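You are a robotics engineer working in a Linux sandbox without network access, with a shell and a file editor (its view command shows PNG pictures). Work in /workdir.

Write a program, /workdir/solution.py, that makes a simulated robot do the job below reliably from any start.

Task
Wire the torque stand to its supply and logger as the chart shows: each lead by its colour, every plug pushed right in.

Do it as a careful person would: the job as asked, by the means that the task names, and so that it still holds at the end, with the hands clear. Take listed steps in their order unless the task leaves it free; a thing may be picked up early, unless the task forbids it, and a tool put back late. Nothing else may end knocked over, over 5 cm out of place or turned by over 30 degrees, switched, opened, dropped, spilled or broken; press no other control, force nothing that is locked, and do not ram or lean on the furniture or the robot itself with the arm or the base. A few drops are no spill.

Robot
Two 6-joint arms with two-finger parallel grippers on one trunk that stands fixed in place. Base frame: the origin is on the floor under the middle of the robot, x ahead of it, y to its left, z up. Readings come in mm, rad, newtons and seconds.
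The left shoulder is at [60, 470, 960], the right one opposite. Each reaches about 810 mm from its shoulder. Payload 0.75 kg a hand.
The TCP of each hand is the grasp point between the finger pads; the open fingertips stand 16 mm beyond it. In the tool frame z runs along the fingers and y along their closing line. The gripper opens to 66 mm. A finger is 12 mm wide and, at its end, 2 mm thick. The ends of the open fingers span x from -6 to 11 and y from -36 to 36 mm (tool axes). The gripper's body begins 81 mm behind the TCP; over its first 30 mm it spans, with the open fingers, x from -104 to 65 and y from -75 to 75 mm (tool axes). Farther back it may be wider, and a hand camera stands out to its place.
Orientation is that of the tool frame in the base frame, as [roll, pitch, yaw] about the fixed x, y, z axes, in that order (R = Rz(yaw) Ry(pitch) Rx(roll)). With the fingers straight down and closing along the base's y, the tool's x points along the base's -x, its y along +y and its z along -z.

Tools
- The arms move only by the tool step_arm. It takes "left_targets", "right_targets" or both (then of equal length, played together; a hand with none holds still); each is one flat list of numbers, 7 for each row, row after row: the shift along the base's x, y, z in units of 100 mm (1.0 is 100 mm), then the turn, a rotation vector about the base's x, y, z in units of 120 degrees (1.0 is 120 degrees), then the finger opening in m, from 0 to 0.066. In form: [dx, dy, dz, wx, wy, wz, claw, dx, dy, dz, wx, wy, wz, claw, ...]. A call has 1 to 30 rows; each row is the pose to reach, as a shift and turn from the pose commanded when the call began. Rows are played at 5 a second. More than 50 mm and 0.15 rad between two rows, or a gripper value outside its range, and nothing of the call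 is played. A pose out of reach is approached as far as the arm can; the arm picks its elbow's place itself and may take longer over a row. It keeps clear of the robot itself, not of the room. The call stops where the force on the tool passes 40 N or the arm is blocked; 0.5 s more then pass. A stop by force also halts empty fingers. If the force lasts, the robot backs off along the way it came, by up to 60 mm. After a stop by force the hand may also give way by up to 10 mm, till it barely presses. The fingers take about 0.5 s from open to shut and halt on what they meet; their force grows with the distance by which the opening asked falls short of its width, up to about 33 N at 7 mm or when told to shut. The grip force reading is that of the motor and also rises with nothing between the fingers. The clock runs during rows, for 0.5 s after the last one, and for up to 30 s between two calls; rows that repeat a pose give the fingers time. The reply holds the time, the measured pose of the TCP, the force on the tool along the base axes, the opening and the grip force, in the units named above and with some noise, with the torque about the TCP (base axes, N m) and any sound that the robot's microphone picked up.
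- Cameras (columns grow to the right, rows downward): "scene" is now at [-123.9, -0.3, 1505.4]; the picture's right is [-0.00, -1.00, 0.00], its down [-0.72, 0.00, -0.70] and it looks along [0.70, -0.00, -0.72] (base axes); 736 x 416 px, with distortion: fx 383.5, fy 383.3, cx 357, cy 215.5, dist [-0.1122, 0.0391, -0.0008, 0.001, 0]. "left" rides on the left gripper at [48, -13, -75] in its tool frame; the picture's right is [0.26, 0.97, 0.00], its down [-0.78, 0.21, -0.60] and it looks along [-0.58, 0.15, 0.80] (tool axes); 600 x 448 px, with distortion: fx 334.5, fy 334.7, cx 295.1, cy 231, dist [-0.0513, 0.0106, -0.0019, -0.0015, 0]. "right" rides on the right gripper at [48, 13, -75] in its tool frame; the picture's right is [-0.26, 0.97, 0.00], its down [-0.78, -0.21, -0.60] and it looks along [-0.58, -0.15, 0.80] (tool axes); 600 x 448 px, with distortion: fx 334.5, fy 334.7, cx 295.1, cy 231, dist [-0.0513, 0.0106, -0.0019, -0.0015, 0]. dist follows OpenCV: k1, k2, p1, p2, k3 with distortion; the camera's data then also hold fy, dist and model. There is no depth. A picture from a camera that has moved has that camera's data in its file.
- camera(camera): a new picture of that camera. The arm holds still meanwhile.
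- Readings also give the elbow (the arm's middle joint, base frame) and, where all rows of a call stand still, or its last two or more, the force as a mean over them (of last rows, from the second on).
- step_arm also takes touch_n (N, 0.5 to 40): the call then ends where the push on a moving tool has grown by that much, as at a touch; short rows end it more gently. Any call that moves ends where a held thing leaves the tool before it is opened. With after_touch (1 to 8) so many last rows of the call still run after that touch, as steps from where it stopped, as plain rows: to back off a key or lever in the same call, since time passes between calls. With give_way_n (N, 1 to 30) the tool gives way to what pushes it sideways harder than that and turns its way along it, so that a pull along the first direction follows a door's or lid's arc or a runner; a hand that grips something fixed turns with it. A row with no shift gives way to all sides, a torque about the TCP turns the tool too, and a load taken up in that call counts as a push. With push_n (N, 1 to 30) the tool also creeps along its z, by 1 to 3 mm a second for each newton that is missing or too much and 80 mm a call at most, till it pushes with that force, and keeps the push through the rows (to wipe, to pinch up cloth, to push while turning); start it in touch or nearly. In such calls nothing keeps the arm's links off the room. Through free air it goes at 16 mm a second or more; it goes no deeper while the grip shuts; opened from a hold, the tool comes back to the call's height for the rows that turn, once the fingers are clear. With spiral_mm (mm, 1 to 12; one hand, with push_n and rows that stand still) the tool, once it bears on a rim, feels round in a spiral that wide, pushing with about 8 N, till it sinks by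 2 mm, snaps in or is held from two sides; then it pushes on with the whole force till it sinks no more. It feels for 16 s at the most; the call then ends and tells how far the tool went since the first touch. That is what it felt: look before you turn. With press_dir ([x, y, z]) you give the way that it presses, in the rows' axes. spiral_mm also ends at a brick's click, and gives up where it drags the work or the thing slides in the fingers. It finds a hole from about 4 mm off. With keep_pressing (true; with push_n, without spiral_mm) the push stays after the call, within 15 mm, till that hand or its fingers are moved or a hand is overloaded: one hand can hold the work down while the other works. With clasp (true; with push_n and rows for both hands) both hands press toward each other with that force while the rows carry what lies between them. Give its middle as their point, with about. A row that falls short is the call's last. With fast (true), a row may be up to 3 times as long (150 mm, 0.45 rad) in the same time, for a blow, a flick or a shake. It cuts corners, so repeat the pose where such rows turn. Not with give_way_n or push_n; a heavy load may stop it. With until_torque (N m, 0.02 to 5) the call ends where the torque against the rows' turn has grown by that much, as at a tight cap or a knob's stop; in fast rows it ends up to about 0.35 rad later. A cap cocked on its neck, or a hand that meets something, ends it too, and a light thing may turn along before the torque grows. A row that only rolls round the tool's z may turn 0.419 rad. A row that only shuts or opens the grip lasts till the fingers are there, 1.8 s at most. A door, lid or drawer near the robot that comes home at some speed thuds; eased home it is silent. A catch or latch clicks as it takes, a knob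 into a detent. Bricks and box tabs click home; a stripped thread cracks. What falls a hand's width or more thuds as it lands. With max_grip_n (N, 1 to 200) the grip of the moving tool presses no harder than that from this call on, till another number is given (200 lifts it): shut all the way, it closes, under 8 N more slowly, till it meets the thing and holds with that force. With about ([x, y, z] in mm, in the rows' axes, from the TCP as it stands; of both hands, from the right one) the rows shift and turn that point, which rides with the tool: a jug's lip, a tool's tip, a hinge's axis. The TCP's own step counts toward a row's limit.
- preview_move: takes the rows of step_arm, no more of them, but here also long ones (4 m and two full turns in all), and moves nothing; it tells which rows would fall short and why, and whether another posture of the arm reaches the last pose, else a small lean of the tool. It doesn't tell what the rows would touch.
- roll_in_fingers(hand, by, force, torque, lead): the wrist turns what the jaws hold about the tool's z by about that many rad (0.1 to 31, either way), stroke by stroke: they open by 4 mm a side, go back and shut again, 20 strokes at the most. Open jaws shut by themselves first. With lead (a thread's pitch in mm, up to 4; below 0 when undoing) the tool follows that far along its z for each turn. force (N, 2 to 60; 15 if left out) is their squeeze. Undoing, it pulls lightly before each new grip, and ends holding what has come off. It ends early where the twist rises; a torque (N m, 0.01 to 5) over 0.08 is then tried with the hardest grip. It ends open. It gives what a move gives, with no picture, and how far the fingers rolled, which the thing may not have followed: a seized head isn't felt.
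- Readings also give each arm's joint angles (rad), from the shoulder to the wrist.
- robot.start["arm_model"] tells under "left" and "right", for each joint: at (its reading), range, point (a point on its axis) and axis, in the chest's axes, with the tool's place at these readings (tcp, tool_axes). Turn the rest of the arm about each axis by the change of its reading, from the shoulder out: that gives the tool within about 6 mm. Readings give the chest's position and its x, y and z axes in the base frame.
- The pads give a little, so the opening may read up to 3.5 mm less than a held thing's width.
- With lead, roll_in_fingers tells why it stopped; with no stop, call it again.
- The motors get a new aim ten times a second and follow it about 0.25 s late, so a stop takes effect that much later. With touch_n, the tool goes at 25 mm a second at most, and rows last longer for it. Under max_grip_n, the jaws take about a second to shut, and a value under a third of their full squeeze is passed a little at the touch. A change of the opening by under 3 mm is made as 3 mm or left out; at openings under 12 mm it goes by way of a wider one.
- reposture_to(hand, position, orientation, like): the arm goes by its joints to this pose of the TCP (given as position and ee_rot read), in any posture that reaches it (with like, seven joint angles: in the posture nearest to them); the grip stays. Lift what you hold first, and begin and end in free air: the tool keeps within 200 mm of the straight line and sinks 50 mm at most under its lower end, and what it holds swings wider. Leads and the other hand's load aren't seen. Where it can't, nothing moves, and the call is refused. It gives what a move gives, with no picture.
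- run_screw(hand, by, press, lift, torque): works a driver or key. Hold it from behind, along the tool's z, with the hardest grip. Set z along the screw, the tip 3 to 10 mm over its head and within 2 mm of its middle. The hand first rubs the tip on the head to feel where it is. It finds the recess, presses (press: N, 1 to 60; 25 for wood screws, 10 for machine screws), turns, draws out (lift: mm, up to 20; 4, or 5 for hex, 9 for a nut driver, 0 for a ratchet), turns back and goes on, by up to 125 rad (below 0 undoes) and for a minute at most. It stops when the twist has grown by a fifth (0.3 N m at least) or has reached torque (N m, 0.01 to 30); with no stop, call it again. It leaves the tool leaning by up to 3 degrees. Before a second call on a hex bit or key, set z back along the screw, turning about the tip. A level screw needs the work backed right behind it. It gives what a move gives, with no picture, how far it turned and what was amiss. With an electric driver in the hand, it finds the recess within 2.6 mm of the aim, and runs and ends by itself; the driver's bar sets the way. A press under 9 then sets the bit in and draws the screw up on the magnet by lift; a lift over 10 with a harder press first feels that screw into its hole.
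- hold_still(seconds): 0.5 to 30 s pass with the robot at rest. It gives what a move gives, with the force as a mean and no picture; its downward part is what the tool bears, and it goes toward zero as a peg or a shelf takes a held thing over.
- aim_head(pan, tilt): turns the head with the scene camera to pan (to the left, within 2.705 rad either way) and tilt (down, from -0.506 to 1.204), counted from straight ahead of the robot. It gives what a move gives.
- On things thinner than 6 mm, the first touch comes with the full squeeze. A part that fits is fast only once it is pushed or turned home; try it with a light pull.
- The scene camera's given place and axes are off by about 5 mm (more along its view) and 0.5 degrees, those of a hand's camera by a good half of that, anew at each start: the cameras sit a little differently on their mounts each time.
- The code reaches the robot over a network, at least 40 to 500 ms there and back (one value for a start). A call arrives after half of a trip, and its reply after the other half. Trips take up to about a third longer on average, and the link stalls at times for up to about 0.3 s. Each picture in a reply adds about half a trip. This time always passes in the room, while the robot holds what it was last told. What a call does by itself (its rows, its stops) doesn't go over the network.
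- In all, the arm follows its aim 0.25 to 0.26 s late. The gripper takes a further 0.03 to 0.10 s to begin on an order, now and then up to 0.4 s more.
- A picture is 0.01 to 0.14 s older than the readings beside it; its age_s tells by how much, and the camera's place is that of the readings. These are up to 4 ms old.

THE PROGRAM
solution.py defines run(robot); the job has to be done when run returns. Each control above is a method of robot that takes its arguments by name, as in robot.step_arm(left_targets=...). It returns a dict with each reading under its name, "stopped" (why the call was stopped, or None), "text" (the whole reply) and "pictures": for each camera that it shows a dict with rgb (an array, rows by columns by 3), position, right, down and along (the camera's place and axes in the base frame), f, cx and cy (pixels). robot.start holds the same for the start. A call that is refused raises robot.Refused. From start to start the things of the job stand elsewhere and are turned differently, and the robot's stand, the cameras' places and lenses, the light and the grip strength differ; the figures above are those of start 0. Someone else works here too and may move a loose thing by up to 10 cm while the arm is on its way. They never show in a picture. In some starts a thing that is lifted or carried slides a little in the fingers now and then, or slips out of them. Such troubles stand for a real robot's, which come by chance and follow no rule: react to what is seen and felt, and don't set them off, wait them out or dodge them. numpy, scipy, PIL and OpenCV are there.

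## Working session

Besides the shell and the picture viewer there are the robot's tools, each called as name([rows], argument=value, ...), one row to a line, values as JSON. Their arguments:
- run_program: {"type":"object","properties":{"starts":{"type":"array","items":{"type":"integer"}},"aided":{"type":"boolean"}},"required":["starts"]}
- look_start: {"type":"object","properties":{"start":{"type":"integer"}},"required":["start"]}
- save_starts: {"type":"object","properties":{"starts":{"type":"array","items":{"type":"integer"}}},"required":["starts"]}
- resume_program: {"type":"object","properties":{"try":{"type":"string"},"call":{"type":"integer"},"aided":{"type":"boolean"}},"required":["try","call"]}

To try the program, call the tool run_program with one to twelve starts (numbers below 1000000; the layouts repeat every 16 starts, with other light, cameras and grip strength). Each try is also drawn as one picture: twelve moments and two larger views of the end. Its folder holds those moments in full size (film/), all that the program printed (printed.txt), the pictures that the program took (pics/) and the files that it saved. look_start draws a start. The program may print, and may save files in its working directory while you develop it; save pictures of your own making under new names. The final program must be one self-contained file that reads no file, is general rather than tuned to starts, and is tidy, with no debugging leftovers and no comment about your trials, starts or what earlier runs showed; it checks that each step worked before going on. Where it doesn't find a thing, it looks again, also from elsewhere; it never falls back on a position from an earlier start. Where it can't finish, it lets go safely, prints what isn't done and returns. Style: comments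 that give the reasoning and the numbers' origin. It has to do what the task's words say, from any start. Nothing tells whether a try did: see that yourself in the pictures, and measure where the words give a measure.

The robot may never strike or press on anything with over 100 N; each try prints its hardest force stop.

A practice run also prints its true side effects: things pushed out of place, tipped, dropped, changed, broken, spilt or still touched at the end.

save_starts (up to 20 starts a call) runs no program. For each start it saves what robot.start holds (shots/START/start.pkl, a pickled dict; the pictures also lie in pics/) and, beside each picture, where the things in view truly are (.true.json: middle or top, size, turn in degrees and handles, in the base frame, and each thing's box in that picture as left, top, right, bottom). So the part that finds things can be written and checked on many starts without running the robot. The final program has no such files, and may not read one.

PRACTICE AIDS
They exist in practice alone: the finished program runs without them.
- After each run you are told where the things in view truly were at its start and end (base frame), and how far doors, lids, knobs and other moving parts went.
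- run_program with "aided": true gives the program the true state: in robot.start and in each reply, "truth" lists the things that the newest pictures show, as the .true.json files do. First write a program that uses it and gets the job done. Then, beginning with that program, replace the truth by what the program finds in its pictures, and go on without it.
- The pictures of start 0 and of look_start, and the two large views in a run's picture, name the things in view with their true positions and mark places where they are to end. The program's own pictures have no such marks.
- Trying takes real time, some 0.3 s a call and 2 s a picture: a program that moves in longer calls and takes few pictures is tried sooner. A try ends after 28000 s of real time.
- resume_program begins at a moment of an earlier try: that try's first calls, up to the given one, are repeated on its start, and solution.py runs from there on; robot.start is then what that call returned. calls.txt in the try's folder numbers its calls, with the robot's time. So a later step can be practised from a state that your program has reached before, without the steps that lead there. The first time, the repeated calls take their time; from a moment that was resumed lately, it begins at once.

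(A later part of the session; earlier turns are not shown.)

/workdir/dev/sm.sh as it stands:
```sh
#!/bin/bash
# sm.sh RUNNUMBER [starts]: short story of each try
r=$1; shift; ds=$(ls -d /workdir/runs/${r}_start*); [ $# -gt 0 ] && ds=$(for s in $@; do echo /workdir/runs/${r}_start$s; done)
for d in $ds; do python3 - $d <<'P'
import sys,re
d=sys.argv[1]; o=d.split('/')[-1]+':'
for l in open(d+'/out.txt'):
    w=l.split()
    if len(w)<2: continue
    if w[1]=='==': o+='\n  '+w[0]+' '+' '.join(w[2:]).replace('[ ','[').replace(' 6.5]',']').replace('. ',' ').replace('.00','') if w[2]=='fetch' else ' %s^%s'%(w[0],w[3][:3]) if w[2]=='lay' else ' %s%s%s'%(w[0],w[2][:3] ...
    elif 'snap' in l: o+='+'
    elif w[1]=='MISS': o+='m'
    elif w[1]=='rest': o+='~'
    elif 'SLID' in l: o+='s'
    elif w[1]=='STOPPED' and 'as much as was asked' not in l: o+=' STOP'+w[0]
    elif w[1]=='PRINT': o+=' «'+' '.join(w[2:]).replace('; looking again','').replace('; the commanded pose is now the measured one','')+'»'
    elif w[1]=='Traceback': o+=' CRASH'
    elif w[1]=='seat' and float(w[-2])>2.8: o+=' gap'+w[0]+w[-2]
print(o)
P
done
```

run_program(starts=[104,105,106,107,108,109,110,111,115,130,143,157])

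```text
start 104: the program ran to its end; ended at 1090 s after 619 calls; force stops 0; side effects: none; picture: runs/038_start104/film.png
truly, at the start (base frame, mm): red lead middle [340.0, 351.0, 743.0]; red plug middle [337.0, 218.0, 746.0], turned 7.0 degrees; red plug middle [375.0, 223.0, 746.0], turned 7.0 degrees; blue lead middle [450.0, 316.0, 743.0]; blue plug middle [430.0, 180.0, 746.0], turned 0.0 degrees; blue plug middle [468.0, 180.0, 746.0], turned 0.0 degrees; black lead middle [411.0, -132.0, 742.0]; black plug middle [440.0, 0.0, 746.0], turned 22.0 degrees; black plug middle [476.0, 15.0, 746.0], turned 22.0 degrees; yellow lead middle [419.0, -251.0, 743.0]; yellow plug middle [440.0, -122.0, 747.0], turned -30.0 degrees; yellow plug middle [473.0, -140.0, 746.0], turned -30.0 degrees; white lead middle [363.0, -407.0, 743.0]; white plug middle [344.0, -274.0, 746.0], turned 0.0 degrees; white plug middle [382.0, -274.0, 746.0], turned 0.0 degrees
truly, at the end (base frame, mm): red lead middle [394.0, 200.0, 761.0]; red plug middle [509.0, 81.0, 782.0], turned 89.0 degrees; red plug middle [509.0, 320.0, 782.0], turned 90.0 degrees; blue lead middle [388.0, 143.0, 758.0]; blue plug middle [509.0, 27.0, 782.0], turned 89.0 degrees; blue plug middle [510.0, 260.0, 782.0], turned 90.0 degrees; black lead middle [393.0, 8.0, 756.0]; black plug middle [512.0, 200.0, 782.0], turned -90.0 degrees; black plug middle [512.0, -200.0, 782.0], turned -90.0 degrees; yellow lead middle [394.0, -180.0, 759.0]; yellow plug middle [512.0, -81.0, 782.0], turned -90.0 degrees; yellow plug middle [512.0, -260.0, 782.0], turned -90.0 degrees; white lead middle [405.0, -174.0, 763.0]; white plug middle [512.0, -27.0, 782.0], turned -89.0 degrees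; white plug middle [512.0, -320.0, 782.0], turned -90.0 degrees
all five leads are wired

start 105: the program ran to its end; ended at 1450 s after 660 calls; force stops 0; side effects: ts white lead a on the floor; ts white lead b on the floor; picture: runs/038_start105/film.png
truly, at the start (base frame, mm): red lead middle [345.0, 442.0, 743.0]; red plug middle [301.0, 318.0, 746.0], turned -11.0 degrees; red plug middle [338.0, 310.0, 746.0], turned -11.0 degrees; blue lead middle [442.0, 356.0, 743.0]; blue plug middle [416.0, 222.0, 746.0], turned -3.0 degrees; blue plug middle [453.0, 219.0, 746.0], turned -3.0 degrees; black lead middle [331.0, -16.0, 742.0]; black plug middle [350.0, 149.0, 746.0], turned -10.0 degrees; black plug middle [388.0, 143.0, 746.0], turned -10.0 degrees; yellow lead middle [442.0, -222.0, 743.0]; yellow plug middle [394.0, -104.0, 746.0], turned 18.0 degrees; yellow plug middle [430.0, -92.0, 746.0], turned 18.0 degrees; white lead middle [339.0, -293.0, 743.0]; white plug middle [298.0, -165.0, 746.0], turned 10.0 degrees; white plug middle [335.0, -158.0, 746.0], turned 10.0 degrees
truly, at the end (base frame, mm): red lead middle [343.0, 299.0, 761.0]; red plug middle [459.0, 181.0, 781.0], turned 89.0 degrees; red plug middle [460.0, 420.0, 782.0], turned 90.0 degrees; blue lead middle [338.0, 246.0, 759.0]; blue plug middle [459.0, 127.0, 782.0], turned 90.0 degrees; blue plug middle [459.0, 360.0, 782.0], turned 90.0 degrees; black lead middle [337.0, 102.0, 758.0]; black plug middle [462.0, 300.0, 782.0], turned -89.0 degrees; black plug middle [462.0, -100.0, 782.0], turned -90.0 degrees; yellow lead middle [343.0, -67.0, 762.0]; yellow plug middle [462.0, 19.0, 782.0], turned -90.0 degrees; yellow plug middle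 [462.0, -160.0, 782.0], turned -90.0 degrees; white lead middle [157.0, 590.0, 8.0]
dev: stopped after troubles

start 106: the program ran to its end; ended at 1177 s after 590 calls; force stops 0; side effects: none; picture: runs/038_start106/film.png
truly, at the start (base frame, mm): red lead middle [371.0, 368.0, 743.0]; red plug middle [313.0, 248.0, 746.0], turned -17.0 degrees; red plug middle [350.0, 237.0, 746.0], turned -17.0 degrees; blue lead middle [432.0, 192.0, 743.0]; blue plug middle [407.0, 57.0, 746.0], turned -2.0 degrees; blue plug middle [445.0, 55.0, 746.0], turned -2.0 degrees; black lead middle [247.0, -91.0, 717.0]; black plug middle [327.0, 47.0, 747.0], turned -35.0 degrees; black plug middle [356.0, 24.0, 746.0], turned -40.0 degrees; yellow lead middle [340.0, -174.0, 743.0]; yellow plug middle [381.0, -51.0, 746.0], turned -27.0 degrees; yellow plug middle [415.0, -68.0, 746.0], turned -27.0 degrees; white lead middle [337.0, -412.0, 743.0]; white plug middle [315.0, -280.0, 746.0], turned 1.0 degrees; white plug middle [353.0, -279.0, 746.0], turned 1.0 degrees
truly, at the end (base frame, mm): red lead middle [343.0, 200.0, 761.0]; red plug middle [459.0, 81.0, 782.0], turned 90.0 degrees; red plug middle [459.0, 320.0, 782.0], turned 90.0 degrees; blue lead middle [338.0, 143.0, 759.0]; blue plug middle [459.0, 27.0, 782.0], turned 89.0 degrees; blue plug middle [459.0, 260.0, 782.0], turned 90.0 degrees; black lead middle [337.0, 1.0, 757.0]; black plug middle [462.0, 200.0, 782.0], turned -90.0 degrees; black plug middle [462.0, -200.0, 782.0], turned -90.0 degrees; yellow lead middle [343.0, -170.0, 760.0]; yellow plug middle [462.0, -81.0, 782.0], turned -90.0 degrees; yellow plug middle [462.0, -260.0, 782.0], turned -90.0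 degrees; white lead middle [355.0, -174.0, 765.0]; white plug middle [462.0, -27.0, 782.0], turned -90.0 degrees; white plug middle [462.0, -320.0, 782.0], turned -90.0 degrees
all five leads are wired

start 107: the program ran to its end; ended at 1474 s after 768 calls; force stops 0; side effects: none; picture: runs/038_start107/film.png
truly, at the start (base frame, mm): red lead middle [299.0, 395.0, 743.0]; red plug middle [263.0, 268.0, 746.0], turned -7.0 degrees; red plug middle [301.0, 263.0, 746.0], turned -7.0 degrees; blue lead middle [395.0, 203.0, 743.0]; blue plug middle [347.0, 85.0, 746.0], turned -33.0 degrees; blue plug middle [379.0, 65.0, 746.0], turned -33.0 degrees; black lead middle [318.0, -9.0, 742.0]; black plug middle [283.0, 154.0, 746.0], turned 6.0 degrees; black plug middle [321.0, 158.0, 746.0], turned 6.0 degrees; yellow lead middle [367.0, -311.0, 743.0]; yellow plug middle [330.0, -187.0, 746.0], turned 8.0 degrees; yellow plug middle [368.0, -181.0, 746.0], turned 8.0 degrees; white lead middle [302.0, -402.0, 743.0]; white plug middle [268.0, -272.0, 746.0], turned 6.0 degrees; white plug middle [306.0, -268.0, 746.0], turned 6.0 degrees
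truly, at the end (base frame, mm): red lead middle [294.0, 200.0, 761.0]; red plug middle [409.0, 81.0, 781.0], turned 89.0 degrees; red plug middle [410.0, 320.0, 782.0], turned 90.0 degrees; blue lead middle [290.0, 133.0, 759.0]; blue plug middle [409.0, 27.0, 782.0], turned 89.0 degrees; blue plug middle [409.0, 260.0, 782.0], turned 91.0 degrees; black lead middle [291.0, 3.0, 754.0]; black plug middle [412.0, 200.0, 782.0], turned -90.0 degrees; black plug middle [412.0, -200.0, 782.0], turned -91.0 degrees; yellow lead middle [293.0, -171.0, 758.0]; yellow plug middle [412.0, -81.0, 782.0], turned -90.0 degrees; yellow plug middle [412.0, -260.0, 782.0], turned -90.0 degrees; white lead middle [306.0, -180.0, 763.0]; white plug middle [412.0, -27.0, 782.0], turned -89.0 degrees; white plug middle [412.0, -320.0, 782.0], turned -89.0 degrees
all five leads are wired

start 108: the program ran to its end; ended at 1159 s after 644 calls; force stops 0; side effects: none; picture: runs/038_start108/film.png
truly, at the start (base frame, mm): red lead middle [270.0, 388.0, 741.0]; red plug middle [315.0, 263.0, 746.0], turned 28.0 degrees; red plug middle [348.0, 281.0, 746.0], turned 28.0 degrees; blue lead middle [441.0, 324.0, 743.0]; blue plug middle [400.0, 194.0, 746.0], turned -14.0 degrees; blue plug middle [437.0, 185.0, 746.0], turned -14.0 degrees; black lead middle [380.0, -153.0, 743.0]; black plug middle [402.0, 13.0, 746.0], turned -14.0 degrees; black plug middle [439.0, 3.0, 746.0], turned -13.0 degrees; yellow lead middle [425.0, -221.0, 743.0]; yellow plug middle [386.0, -97.0, 746.0], turned 9.0 degrees; yellow plug middle [431.0, -91.0, 746.0], turned 3.0 degrees; white lead middle [344.0, -347.0, 743.0]; white plug middle [327.0, -214.0, 746.0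], turned -1.0 degrees; white plug middle [363.0, -215.0, 747.0], turned -1.0 degrees
truly, at the end (base frame, mm): red lead middle [344.0, 199.0, 761.0]; red plug middle [459.0, 81.0, 782.0], turned 90.0 degrees; red plug middle [460.0, 320.0, 782.0], turned 90.0 degrees; blue lead middle [338.0, 140.0, 759.0]; blue plug middle [460.0, 27.0, 782.0], turned 90.0 degrees; blue plug middle [459.0, 260.0, 782.0], turned 90.0 degrees; black lead middle [338.0, 0.0, 755.0]; black plug middle [462.0, 200.0, 782.0], turned -90.0 degrees; black plug middle [462.0, -200.0, 782.0], turned -90.0 degrees; yellow lead middle [343.0, -171.0, 761.0]; yellow plug middle [462.0, -81.0, 782.0], turned -90.0 degrees; yellow plug middle [462.0, -260.0, 782.0], turned -90.0 degrees; white lead middle [356.0, -174.0, 759.0]; white plug middle [462.0, -27.0, 782.0], turned -90.0 degrees; white plug middle [462.0, -320.0, 782.0], turned -90.0 degrees
all five leads are wired

start 109: the program ran to its end; ended at 1091 s after 614 calls; force stops 0; side effects: none; picture: runs/038_start109/film.png
truly, at the start (base frame, mm): red lead middle [340.0, 335.0, 743.0]; red plug middle [350.0, 203.0, 746.0], turned 12.0 degrees; red plug middle [387.0, 211.0, 746.0], turned 12.0 degrees; blue lead middle [473.0, 131.0, 743.0]; blue plug middle [428.0, 3.0, 746.0], turned -16.0 degrees; blue plug middle [465.0, -8.0, 746.0], turned -16.0 degrees; black lead middle [398.0, -49.0, 742.0]; black plug middle [350.0, 104.0, 746.0], turned 25.0 degrees; black plug middle [384.0, 120.0, 746.0], turned 25.0 degrees; yellow lead middle [426.0, -314.0, 743.0]; yellow plug middle [434.0, -183.0, 746.0], turned -14.0 degrees; yellow plug middle [471.0, -193.0, 746.0], turned -14.0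 degrees; white lead middle [367.0, -461.0, 743.0]; white plug middle [347.0, -329.0, 746.0], turned 0.0 degrees; white plug middle [385.0, -328.0, 746.0], turned 0.0 degrees
truly, at the end (base frame, mm): red lead middle [394.0, 150.0, 760.0]; red plug middle [509.0, 31.0, 782.0], turned 89.0 degrees; red plug middle [509.0, 270.0, 782.0], turned 90.0 degrees; blue lead middle [388.0, 91.0, 759.0]; blue plug middle [509.0, -23.0, 782.0], turned 89.0 degrees; blue plug middle [509.0, 210.0, 782.0], turned 90.0 degrees; black lead middle [388.0, -45.0, 757.0]; black plug middle [512.0, 150.0, 782.0], turned -90.0 degrees; black plug middle [512.0, -250.0, 782.0], turned -90.0 degrees; yellow lead middle [393.0, -223.0, 759.0]; yellow plug middle [512.0, -131.0, 782.0], turned -90.0 degrees; yellow plug middle [512.0, -310.0, 782.0], turned -90.0 degrees; white lead middle [406.0, -224.0, 764.0]; white plug middle [512.0, -77.0, 782.0], turned -89.0 degrees; white plug middle [512.0, -370.0, 782.0], turned -89.0 degrees
all five leads are wired

start 110: the program ran to its end; ended at 1274 s after 604 calls; force stops 0; side effects: none; picture: runs/038_start110/film.png
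truly, at the start (base frame, mm): red lead middle [337.0, 382.0, 743.0]; red plug middle [293.0, 257.0, 746.0], turned -11.0 degrees; red plug middle [331.0, 250.0, 746.0], turned -11.0 degrees; blue lead middle [421.0, 277.0, 743.0]; blue plug middle [397.0, 141.0, 746.0], turned -2.0 degrees; blue plug middle [435.0, 140.0, 746.0], turned -2.0 degrees; black lead middle [291.0, 8.0, 742.0]; black plug middle [289.0, 175.0, 746.0], turned -6.0 degrees; black plug middle [327.0, 171.0, 746.0], turned -6.0 degrees; yellow lead middle [443.0, -284.0, 743.0]; yellow plug middle [393.0, -171.0, 746.0], turned 29.0 degrees; yellow plug middle [426.0, -153.0, 746.0], turned 29.0 degrees; white lead middle [336.0, -363.0, 743.0]; white plug middle [300.0, -234.0, 746.0], turned 8.0 degrees; white plug middle [337.0, -229.0, 746.0], turned 8.0 degrees
truly, at the end (base frame, mm): red lead middle [344.0, 200.0, 761.0]; red plug middle [460.0, 81.0, 782.0], turned 90.0 degrees; red plug middle [459.0, 320.0, 782.0], turned 90.0 degrees; blue lead middle [338.0, 142.0, 759.0]; blue plug middle [459.0, 27.0, 782.0], turned 89.0 degrees; blue plug middle [460.0, 260.0, 782.0], turned 90.0 degrees; black lead middle [337.0, 2.0, 757.0]; black plug middle [462.0, 200.0, 782.0], turned -90.0 degrees; black plug middle [462.0, -200.0, 782.0], turned -90.0 degrees; yellow lead middle [343.0, -162.0, 761.0]; yellow plug middle [462.0, -81.0, 782.0], turned -90.0 degrees; yellow plug middle [462.0, -260.0, 782.0], turned -90.0 degrees; white lead middle [356.0, -173.0, 761.0]; white plug middle [462.0, -27.0, 782.0], turned -90.0 degrees; white plug middle [462.0, -320.0, 782.0], turned -90.0 degrees
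all five leads are wired

start 111: the program ran to its end; ended at 1160 s after 591 calls; force stops 0; side effects: none; picture: runs/038_start111/film.png
truly, at the start (base frame, mm): red lead middle [401.0, 342.0, 743.0]; red plug middle [327.0, 233.0, 746.0], turned -26.0 degrees; red plug middle [361.0, 216.0, 746.0], turned -26.0 degrees; blue lead middle [433.0, 274.0, 744.0]; blue plug middle [394.0, 144.0, 746.0], turned -12.0 degrees; blue plug middle [432.0, 137.0, 746.0], turned -12.0 degrees; black lead middle [315.0, -91.0, 742.0]; black plug middle [340.0, 51.0, 746.0], turned 5.0 degrees; black plug middle [378.0, 54.0, 746.0], turned 5.0 degrees; yellow lead middle [395.0, -193.0, 743.0]; yellow plug middle [380.0, -64.0, 746.0], turned -2.0 degrees; yellow plug middle [418.0, -66.0, 746.0], turned -2.0 degrees; white lead middle [289.0, -349.0, 743.0]; white plug middle [295.0, -215.0, 746.0], turned -11.0 degrees; white plug middle [332.0, -222.0, 746.0], turned -11.0 degrees
truly, at the end (base frame, mm): red lead middle [344.0, 198.0, 761.0]; red plug middle [459.0, 81.0, 782.0], turned 90.0 degrees; red plug middle [459.0, 320.0, 782.0], turned 90.0 degrees; blue lead middle [337.0, 140.0, 758.0]; blue plug middle [459.0, 27.0, 782.0], turned 90.0 degrees; blue plug middle [459.0, 260.0, 782.0], turned 90.0 degrees; black lead middle [351.0, 10.0, 756.0]; black plug middle [462.0, 200.0, 782.0], turned -90.0 degrees; black plug middle [462.0, -200.0, 782.0], turned -90.0 degrees; yellow lead middle [343.0, -171.0, 759.0]; yellow plug middle [462.0, -81.0, 782.0], turned -90.0 degrees; yellow plug middle [462.0, -260.0, 782.0], turned -90.0 degrees; white lead middle [355.0, -173.0, 764.0]; white plug middle [462.0, -27.0, 782.0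], turned -90.0 degrees; white plug middle [462.0, -320.0, 782.0], turned -90.0 degrees
all five leads are wired

start 115: the program ran to its end; ended at 1129 s after 604 calls; force stops 0; side effects: none; picture: runs/038_start115/film.png
truly, at the start (base frame, mm): red lead middle [294.0, 325.0, 743.0]; red plug middle [299.0, 193.0, 746.0], turned 10.0 degrees; red plug middle [336.0, 199.0, 746.0], turned 10.0 degrees; blue lead middle [399.0, 145.0, 743.0]; blue plug middle [383.0, 8.0, 746.0], turned 1.0 degrees; blue plug middle [421.0, 9.0, 746.0], turned 1.0 degrees; black lead middle [368.0, -94.0, 742.0]; black plug middle [295.0, 57.0, 746.0], turned 19.0 degrees; black plug middle [330.0, 69.0, 746.0], turned 19.0 degrees; yellow lead middle [451.0, -307.0, 743.0]; yellow plug middle [407.0, -194.0, 747.0], turned 30.0 degrees; yellow plug middle [448.0, -176.0, 746.0], turned 28.0 degrees; white lead middle [252.0, -433.0, 730.0]; white plug middle [301.0, -309.0, 747.0], turned -33.0 degrees; white plug middle [333.0, -330.0, 746.0], turned -34.0 degrees
truly, at the end (base frame, mm): red lead middle [344.0, 148.0, 762.0]; red plug middle [459.0, 31.0, 781.0], turned 90.0 degrees; red plug middle [460.0, 270.0, 782.0], turned 90.0 degrees; blue lead middle [338.0, 92.0, 759.0]; blue plug middle [459.0, -23.0, 782.0], turned 89.0 degrees; blue plug middle [459.0, 210.0, 782.0], turned 90.0 degrees; black lead middle [337.0, -51.0, 758.0]; black plug middle [462.0, 150.0, 782.0], turned -103.0 degrees; black plug middle [462.0, -250.0, 782.0], turned -90.0 degrees; yellow lead middle [345.0, -209.0, 760.0]; yellow plug middle [462.0, -131.0, 782.0], turned -90.0 degrees; yellow plug middle [462.0, -310.0, 782.0], turned -90.0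 degrees; white lead middle [355.0, -224.0, 764.0]; white plug middle [462.0, -77.0, 782.0], turned -90.0 degrees; white plug middle [462.0, -370.0, 782.0], turned -90.0 degrees
all five leads are wired

start 130: the program ran to its end; ended at 1213 s after 639 calls; force stops 0; side effects: none; picture: runs/038_start130/film.png
truly, at the start (base frame, mm): red lead middle [326.0, 432.0, 742.0]; red plug middle [354.0, 302.0, 746.0], turned 21.0 degrees; red plug middle [390.0, 316.0, 746.0], turned 21.0 degrees; blue lead middle [502.0, 446.0, 743.0]; blue plug middle [456.0, 318.0, 746.0], turned -17.0 degrees; blue plug middle [493.0, 307.0, 746.0], turned -17.0 degrees; black lead middle [433.0, 69.0, 742.0]; black plug middle [441.0, 220.0, 746.0], turned 16.0 degrees; black plug middle [478.0, 230.0, 746.0], turned 16.0 degrees; yellow lead middle [481.0, -124.0, 743.0]; yellow plug middle [435.0, -4.0, 746.0], turned 15.0 degrees; yellow plug middle [471.0, 6.0, 746.0], turned 15.0 degrees; white lead middle [349.0, -260.0, 743.0]; white plug middle [365.0, -127.0, 746.0], turned -15.0 degrees; white plug middle [402.0, -137.0, 746.0], turned -15.0 degrees
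truly, at the end (base frame, mm): red lead middle [394.0, 303.0, 760.0]; red plug middle [509.0, 181.0, 781.0], turned 89.0 degrees; red plug middle [509.0, 420.0, 782.0], turned 89.0 degrees; blue lead middle [389.0, 241.0, 758.0]; blue plug middle [509.0, 127.0, 781.0], turned 89.0 degrees; blue plug middle [509.0, 360.0, 782.0], turned 90.0 degrees; black lead middle [390.0, 106.0, 756.0]; black plug middle [512.0, 300.0, 782.0], turned -90.0 degrees; black plug middle [512.0, -100.0, 782.0], turned -90.0 degrees; yellow lead middle [393.0, -68.0, 759.0]; yellow plug middle [512.0, 19.0, 782.0], turned -90.0 degrees; yellow plug middle [512.0, -160.0, 782.0], turned -90.0 degrees; white lead middle [405.0, -73.0, 763.0]; white plug middle [512.0, 73.0, 782.0], turned -90.0 degrees; white plug middle [512.0, -220.0, 782.0], turned -90.0 degrees
all five leads are wired

start 143: the program ran to its end; ended at 1197 s after 581 calls; force stops 0; side effects: none; picture: runs/038_start143/film.png
truly, at the start (base frame, mm): red lead middle [401.0, 342.0, 743.0]; red plug middle [327.0, 233.0, 746.0], turned -26.0 degrees; red plug middle [361.0, 216.0, 746.0], turned -26.0 degrees; blue lead middle [433.0, 274.0, 744.0]; blue plug middle [394.0, 144.0, 746.0], turned -12.0 degrees; blue plug middle [432.0, 137.0, 746.0], turned -12.0 degrees; black lead middle [315.0, -91.0, 742.0]; black plug middle [340.0, 51.0, 746.0], turned 5.0 degrees; black plug middle [378.0, 54.0, 746.0], turned 5.0 degrees; yellow lead middle [395.0, -193.0, 743.0]; yellow plug middle [380.0, -64.0, 746.0], turned -2.0 degrees; yellow plug middle [418.0, -66.0, 746.0], turned -2.0 degrees; white lead middle [289.0, -349.0, 743.0]; white plug middle [295.0, -215.0, 746.0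], turned -11.0 degrees; white plug middle [332.0, -222.0, 746.0], turned -11.0 degrees
truly, at the end (base frame, mm): red lead middle [344.0, 200.0, 760.0]; red plug middle [459.0, 81.0, 781.0], turned 89.0 degrees; red plug middle [459.0, 320.0, 782.0], turned 90.0 degrees; blue lead middle [337.0, 140.0, 758.0]; blue plug middle [459.0, 27.0, 782.0], turned 89.0 degrees; blue plug middle [459.0, 260.0, 782.0], turned 90.0 degrees; black lead middle [351.0, 11.0, 756.0]; black plug middle [462.0, 200.0, 782.0], turned -90.0 degrees; black plug middle [462.0, -200.0, 782.0], turned -90.0 degrees; yellow lead middle [343.0, -171.0, 760.0]; yellow plug middle [462.0, -81.0, 782.0], turned -90.0 degrees; yellow plug middle [462.0, -260.0, 782.0], turned -90.0 degrees; white lead middle [356.0, -174.0, 760.0]; white plug middle [462.0, -27.0, 782.0], turned -90.0 degrees; white plug middle [462.0, -320.0, 782.0], turned -90.0 degrees
all five leads are wired

start 157: the program ran to its end; ended at 1125 s after 625 calls; force stops 0; side effects: none; picture: runs/038_start157/film.png
truly, at the start (base frame, mm): red lead middle [340.0, 335.0, 743.0]; red plug middle [350.0, 203.0, 746.0], turned 12.0 degrees; red plug middle [387.0, 211.0, 746.0], turned 12.0 degrees; blue lead middle [473.0, 131.0, 743.0]; blue plug middle [428.0, 3.0, 746.0], turned -16.0 degrees; blue plug middle [465.0, -8.0, 746.0], turned -16.0 degrees; black lead middle [398.0, -49.0, 742.0]; black plug middle [350.0, 104.0, 746.0], turned 25.0 degrees; black plug middle [384.0, 120.0, 746.0], turned 25.0 degrees; yellow lead middle [426.0, -314.0, 743.0]; yellow plug middle [434.0, -183.0, 746.0], turned -14.0 degrees; yellow plug middle [471.0, -193.0, 746.0], turned -14.0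 degrees; white lead middle [367.0, -461.0, 743.0]; white plug middle [347.0, -329.0, 746.0], turned 0.0 degrees; white plug middle [385.0, -328.0, 746.0], turned 0.0 degrees
truly, at the end (base frame, mm): red lead middle [394.0, 150.0, 760.0]; red plug middle [509.0, 31.0, 782.0], turned 90.0 degrees; red plug middle [509.0, 270.0, 781.0], turned 90.0 degrees; blue lead middle [388.0, 90.0, 759.0]; blue plug middle [509.0, -23.0, 782.0], turned 89.0 degrees; blue plug middle [510.0, 210.0, 782.0], turned 90.0 degrees; black lead middle [388.0, -46.0, 756.0]; black plug middle [512.0, 150.0, 782.0], turned -89.0 degrees; black plug middle [512.0, -250.0, 782.0], turned -90.0 degrees; yellow lead middle [393.0, -224.0, 759.0]; yellow plug middle [512.0, -131.0, 782.0], turned -90.0 degrees; yellow plug middle [512.0, -310.0, 782.0], turned -90.0 degrees; white lead middle [405.0, -225.0, 764.0]; white plug middle [512.0, -77.0, 782.0], turned -90.0 degrees; white plug middle [512.0, -370.0, 782.0], turned -89.0 degrees
all five leads are wired
```

```bash
cd /workdir; dev/sm.sh 038
```

```text
038_start104: [66]^red [81]^whi [96]^blu [111]^yel [126]blaR+ [168]blaL gap[213]7.48+ [233]bluL+ [274]bluL+ [316]yelR+ [357]yelR+ [401]^red [416]redL+ [458]redL+ [499]^whi [514]whiR+ [558]whiR+ «all five leads are wired»
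038_start105: [64]^red [79]^whi [94]^blu [110]^yel [125]blaL+ [168]blaL~ [188]blaR+ [227]bluL+ [270]bluL+ [312]yelR+ [353]yelR+ [396]^red [411]redL+ [455]redL+ [496]^whi STOP[504] «the right arm was stopped: stopped in row 1 (right hand): the held thing left the tool» [511]whiR+ [556]whiR «no white plug where one was seen» [564]whiR «no white plug where one was seen» [570]whiR «no white plug where one was seen» [578]whiR «no white plug where one was seen» [584]whiR «no white plug where one was seen» [590]whiR «no white plug where one was seen» [596]whiR «no white plug where one was seen» [604]whiR «no white plug where one was seen» [610]whiR «no white plug where one was seen» [616]whiR «no white plug where one was seen» [623]hauW STOP[633] «the left arm was stopped: stopped in row 18 (left hand): the held thing left the tool»
  [640] fetch white left [-205 540 2.] 24 [-162.95 613.87 2 ] «the fingers missed the white cord or caught more than it»
  [654] fetch white left [-205 600 2.] 26 [-162.06 526.65 2 ] «the fingers missed the white cord or caught more than it»
038_start106: [66]^red [81]^whi [96]^blu [111]^yel [126]blaL+ [166]blaR+ [206]bluL+ [246]bluL+ [287]yelR+ [330]yelR+ [370]^red [385]redL+ [428]redL+ [469]^whi [484]whiR+ [526]whiR+ «all five leads are wired»
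038_start107: [66]^red [81]^whi [96]^blu [111]^yel [126]blaL+ [169]blaL~ [189]blaR+ [229]bluL+ [267]bluL+ [307]yelR+ [353]yelR+ [396]^red [411]redL+ [452]redLs+ [494]^whi [509]whiRm+ [556]whiRmmmmmmmmmm «the white plug doesn't go into LOGGER CH 3; laying it down again»~
  [668] fetch white right [-73 -186 2.] 48.38 [-146.56 -143.41 2 ] [684]whiRs~ [705]whiR+ «all five leads are wired»
038_start108: [61]^red [75]^red [90]^whi [105]^blu [120]^yel [135]blaR+ [178]blaL+ [221]bluLs+ [265]bluL+ [306]yelR+ [346]yelR+ [385]^red «the fingers missed the red cord or caught more than it» [398]^red «the fingers missed the red cord or caught more than it» [411]^red «the fingers missed the red cord or caught more than it» [424]^red [439]redLs+ [483]redL+ [525]^whi [540]whiR+ [582]whiR+ «all five leads are wired»
038_start109: [66]^red [81]^whi [96]^blu [111]^yel [126]blaL+ [168]blaL~ [188]blaR+ [226]bluL+ [265]bluL+ [306]yelR+ [346]yelR+ [389]^red [404]redL+ [445]redL+ [488]^whi [503]whiR+ [547]whiR+ «all five leads are wired»
038_start110: [61]^red [76]^whi [91]^blu [106]^yel [121]blaL+ [161]blaL~ [181]blaR+ [222]bluL+ [263]bluL+ [304]yelR+ [345]yelR+ [386]^red [401]redL+ [445]redL+ [484]^whi [499]whiR+ [539]whiR+ «all five leads are wired»
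038_start111: [63]^red [78]^whi [93]^blu [108]^yel [124]blaR+ [164]blaL+ [205]bluLs+ [248]bluL+ [290]yelR+ [333]yelR+ [373]^red [388]redL+ [432]redL+ [472]^whi [487]whiR+ [528]whiR+ «all five leads are wired»
038_start115: [65]^red [80]^whi [94]^whi [109]^blu [125]^yel [140]blaR+ [180]blaL+ [221]bluL+ [263]bluL+ [304]yelR+ [345]yelR+ [385]^red [400]redL+ [444]redL+ [485]^whi [500]whiR+ [543]whiR+ «all five leads are wired»
038_start130: [65]^red [80]^whi [95]^blu «something is in the way beside the blue cord» [106]^blu [121]^yel [136]blaL+ [176]blaL~ [196]blaR+ [237]bluL+ [280]bluL+ [322]yelR+ [363]yelR+ [402]^red [417]redL+ [460]redL+ [501]^whi [516]whiR~ [536]whiL+ [575]whiR+ «all five leads are wired»
038_start143: [62]^red [77]^whi [92]^blu [107]^yel [122]blaR+ [162]blaL+ [204]bluL+ [244]bluL+ [284]yelR+ [326]yelR+ [367]^red [382]redL+ [422]redL+ [463]^whi [478]whiR+ [518]whiR+ «all five leads are wired»
038_start157: [65]^red [80]^whi [95]^blu [110]^yel [125]blaL+ [169]blaL~ [189]blaR+ [229]bluL+ [274]bluL+ [317]yelR+ [360]yelR+ [401]^red [416]redL+ [460]redL+ [499]^whi [515]whiR+ [559]whiR+ «all five leads are wired»
```

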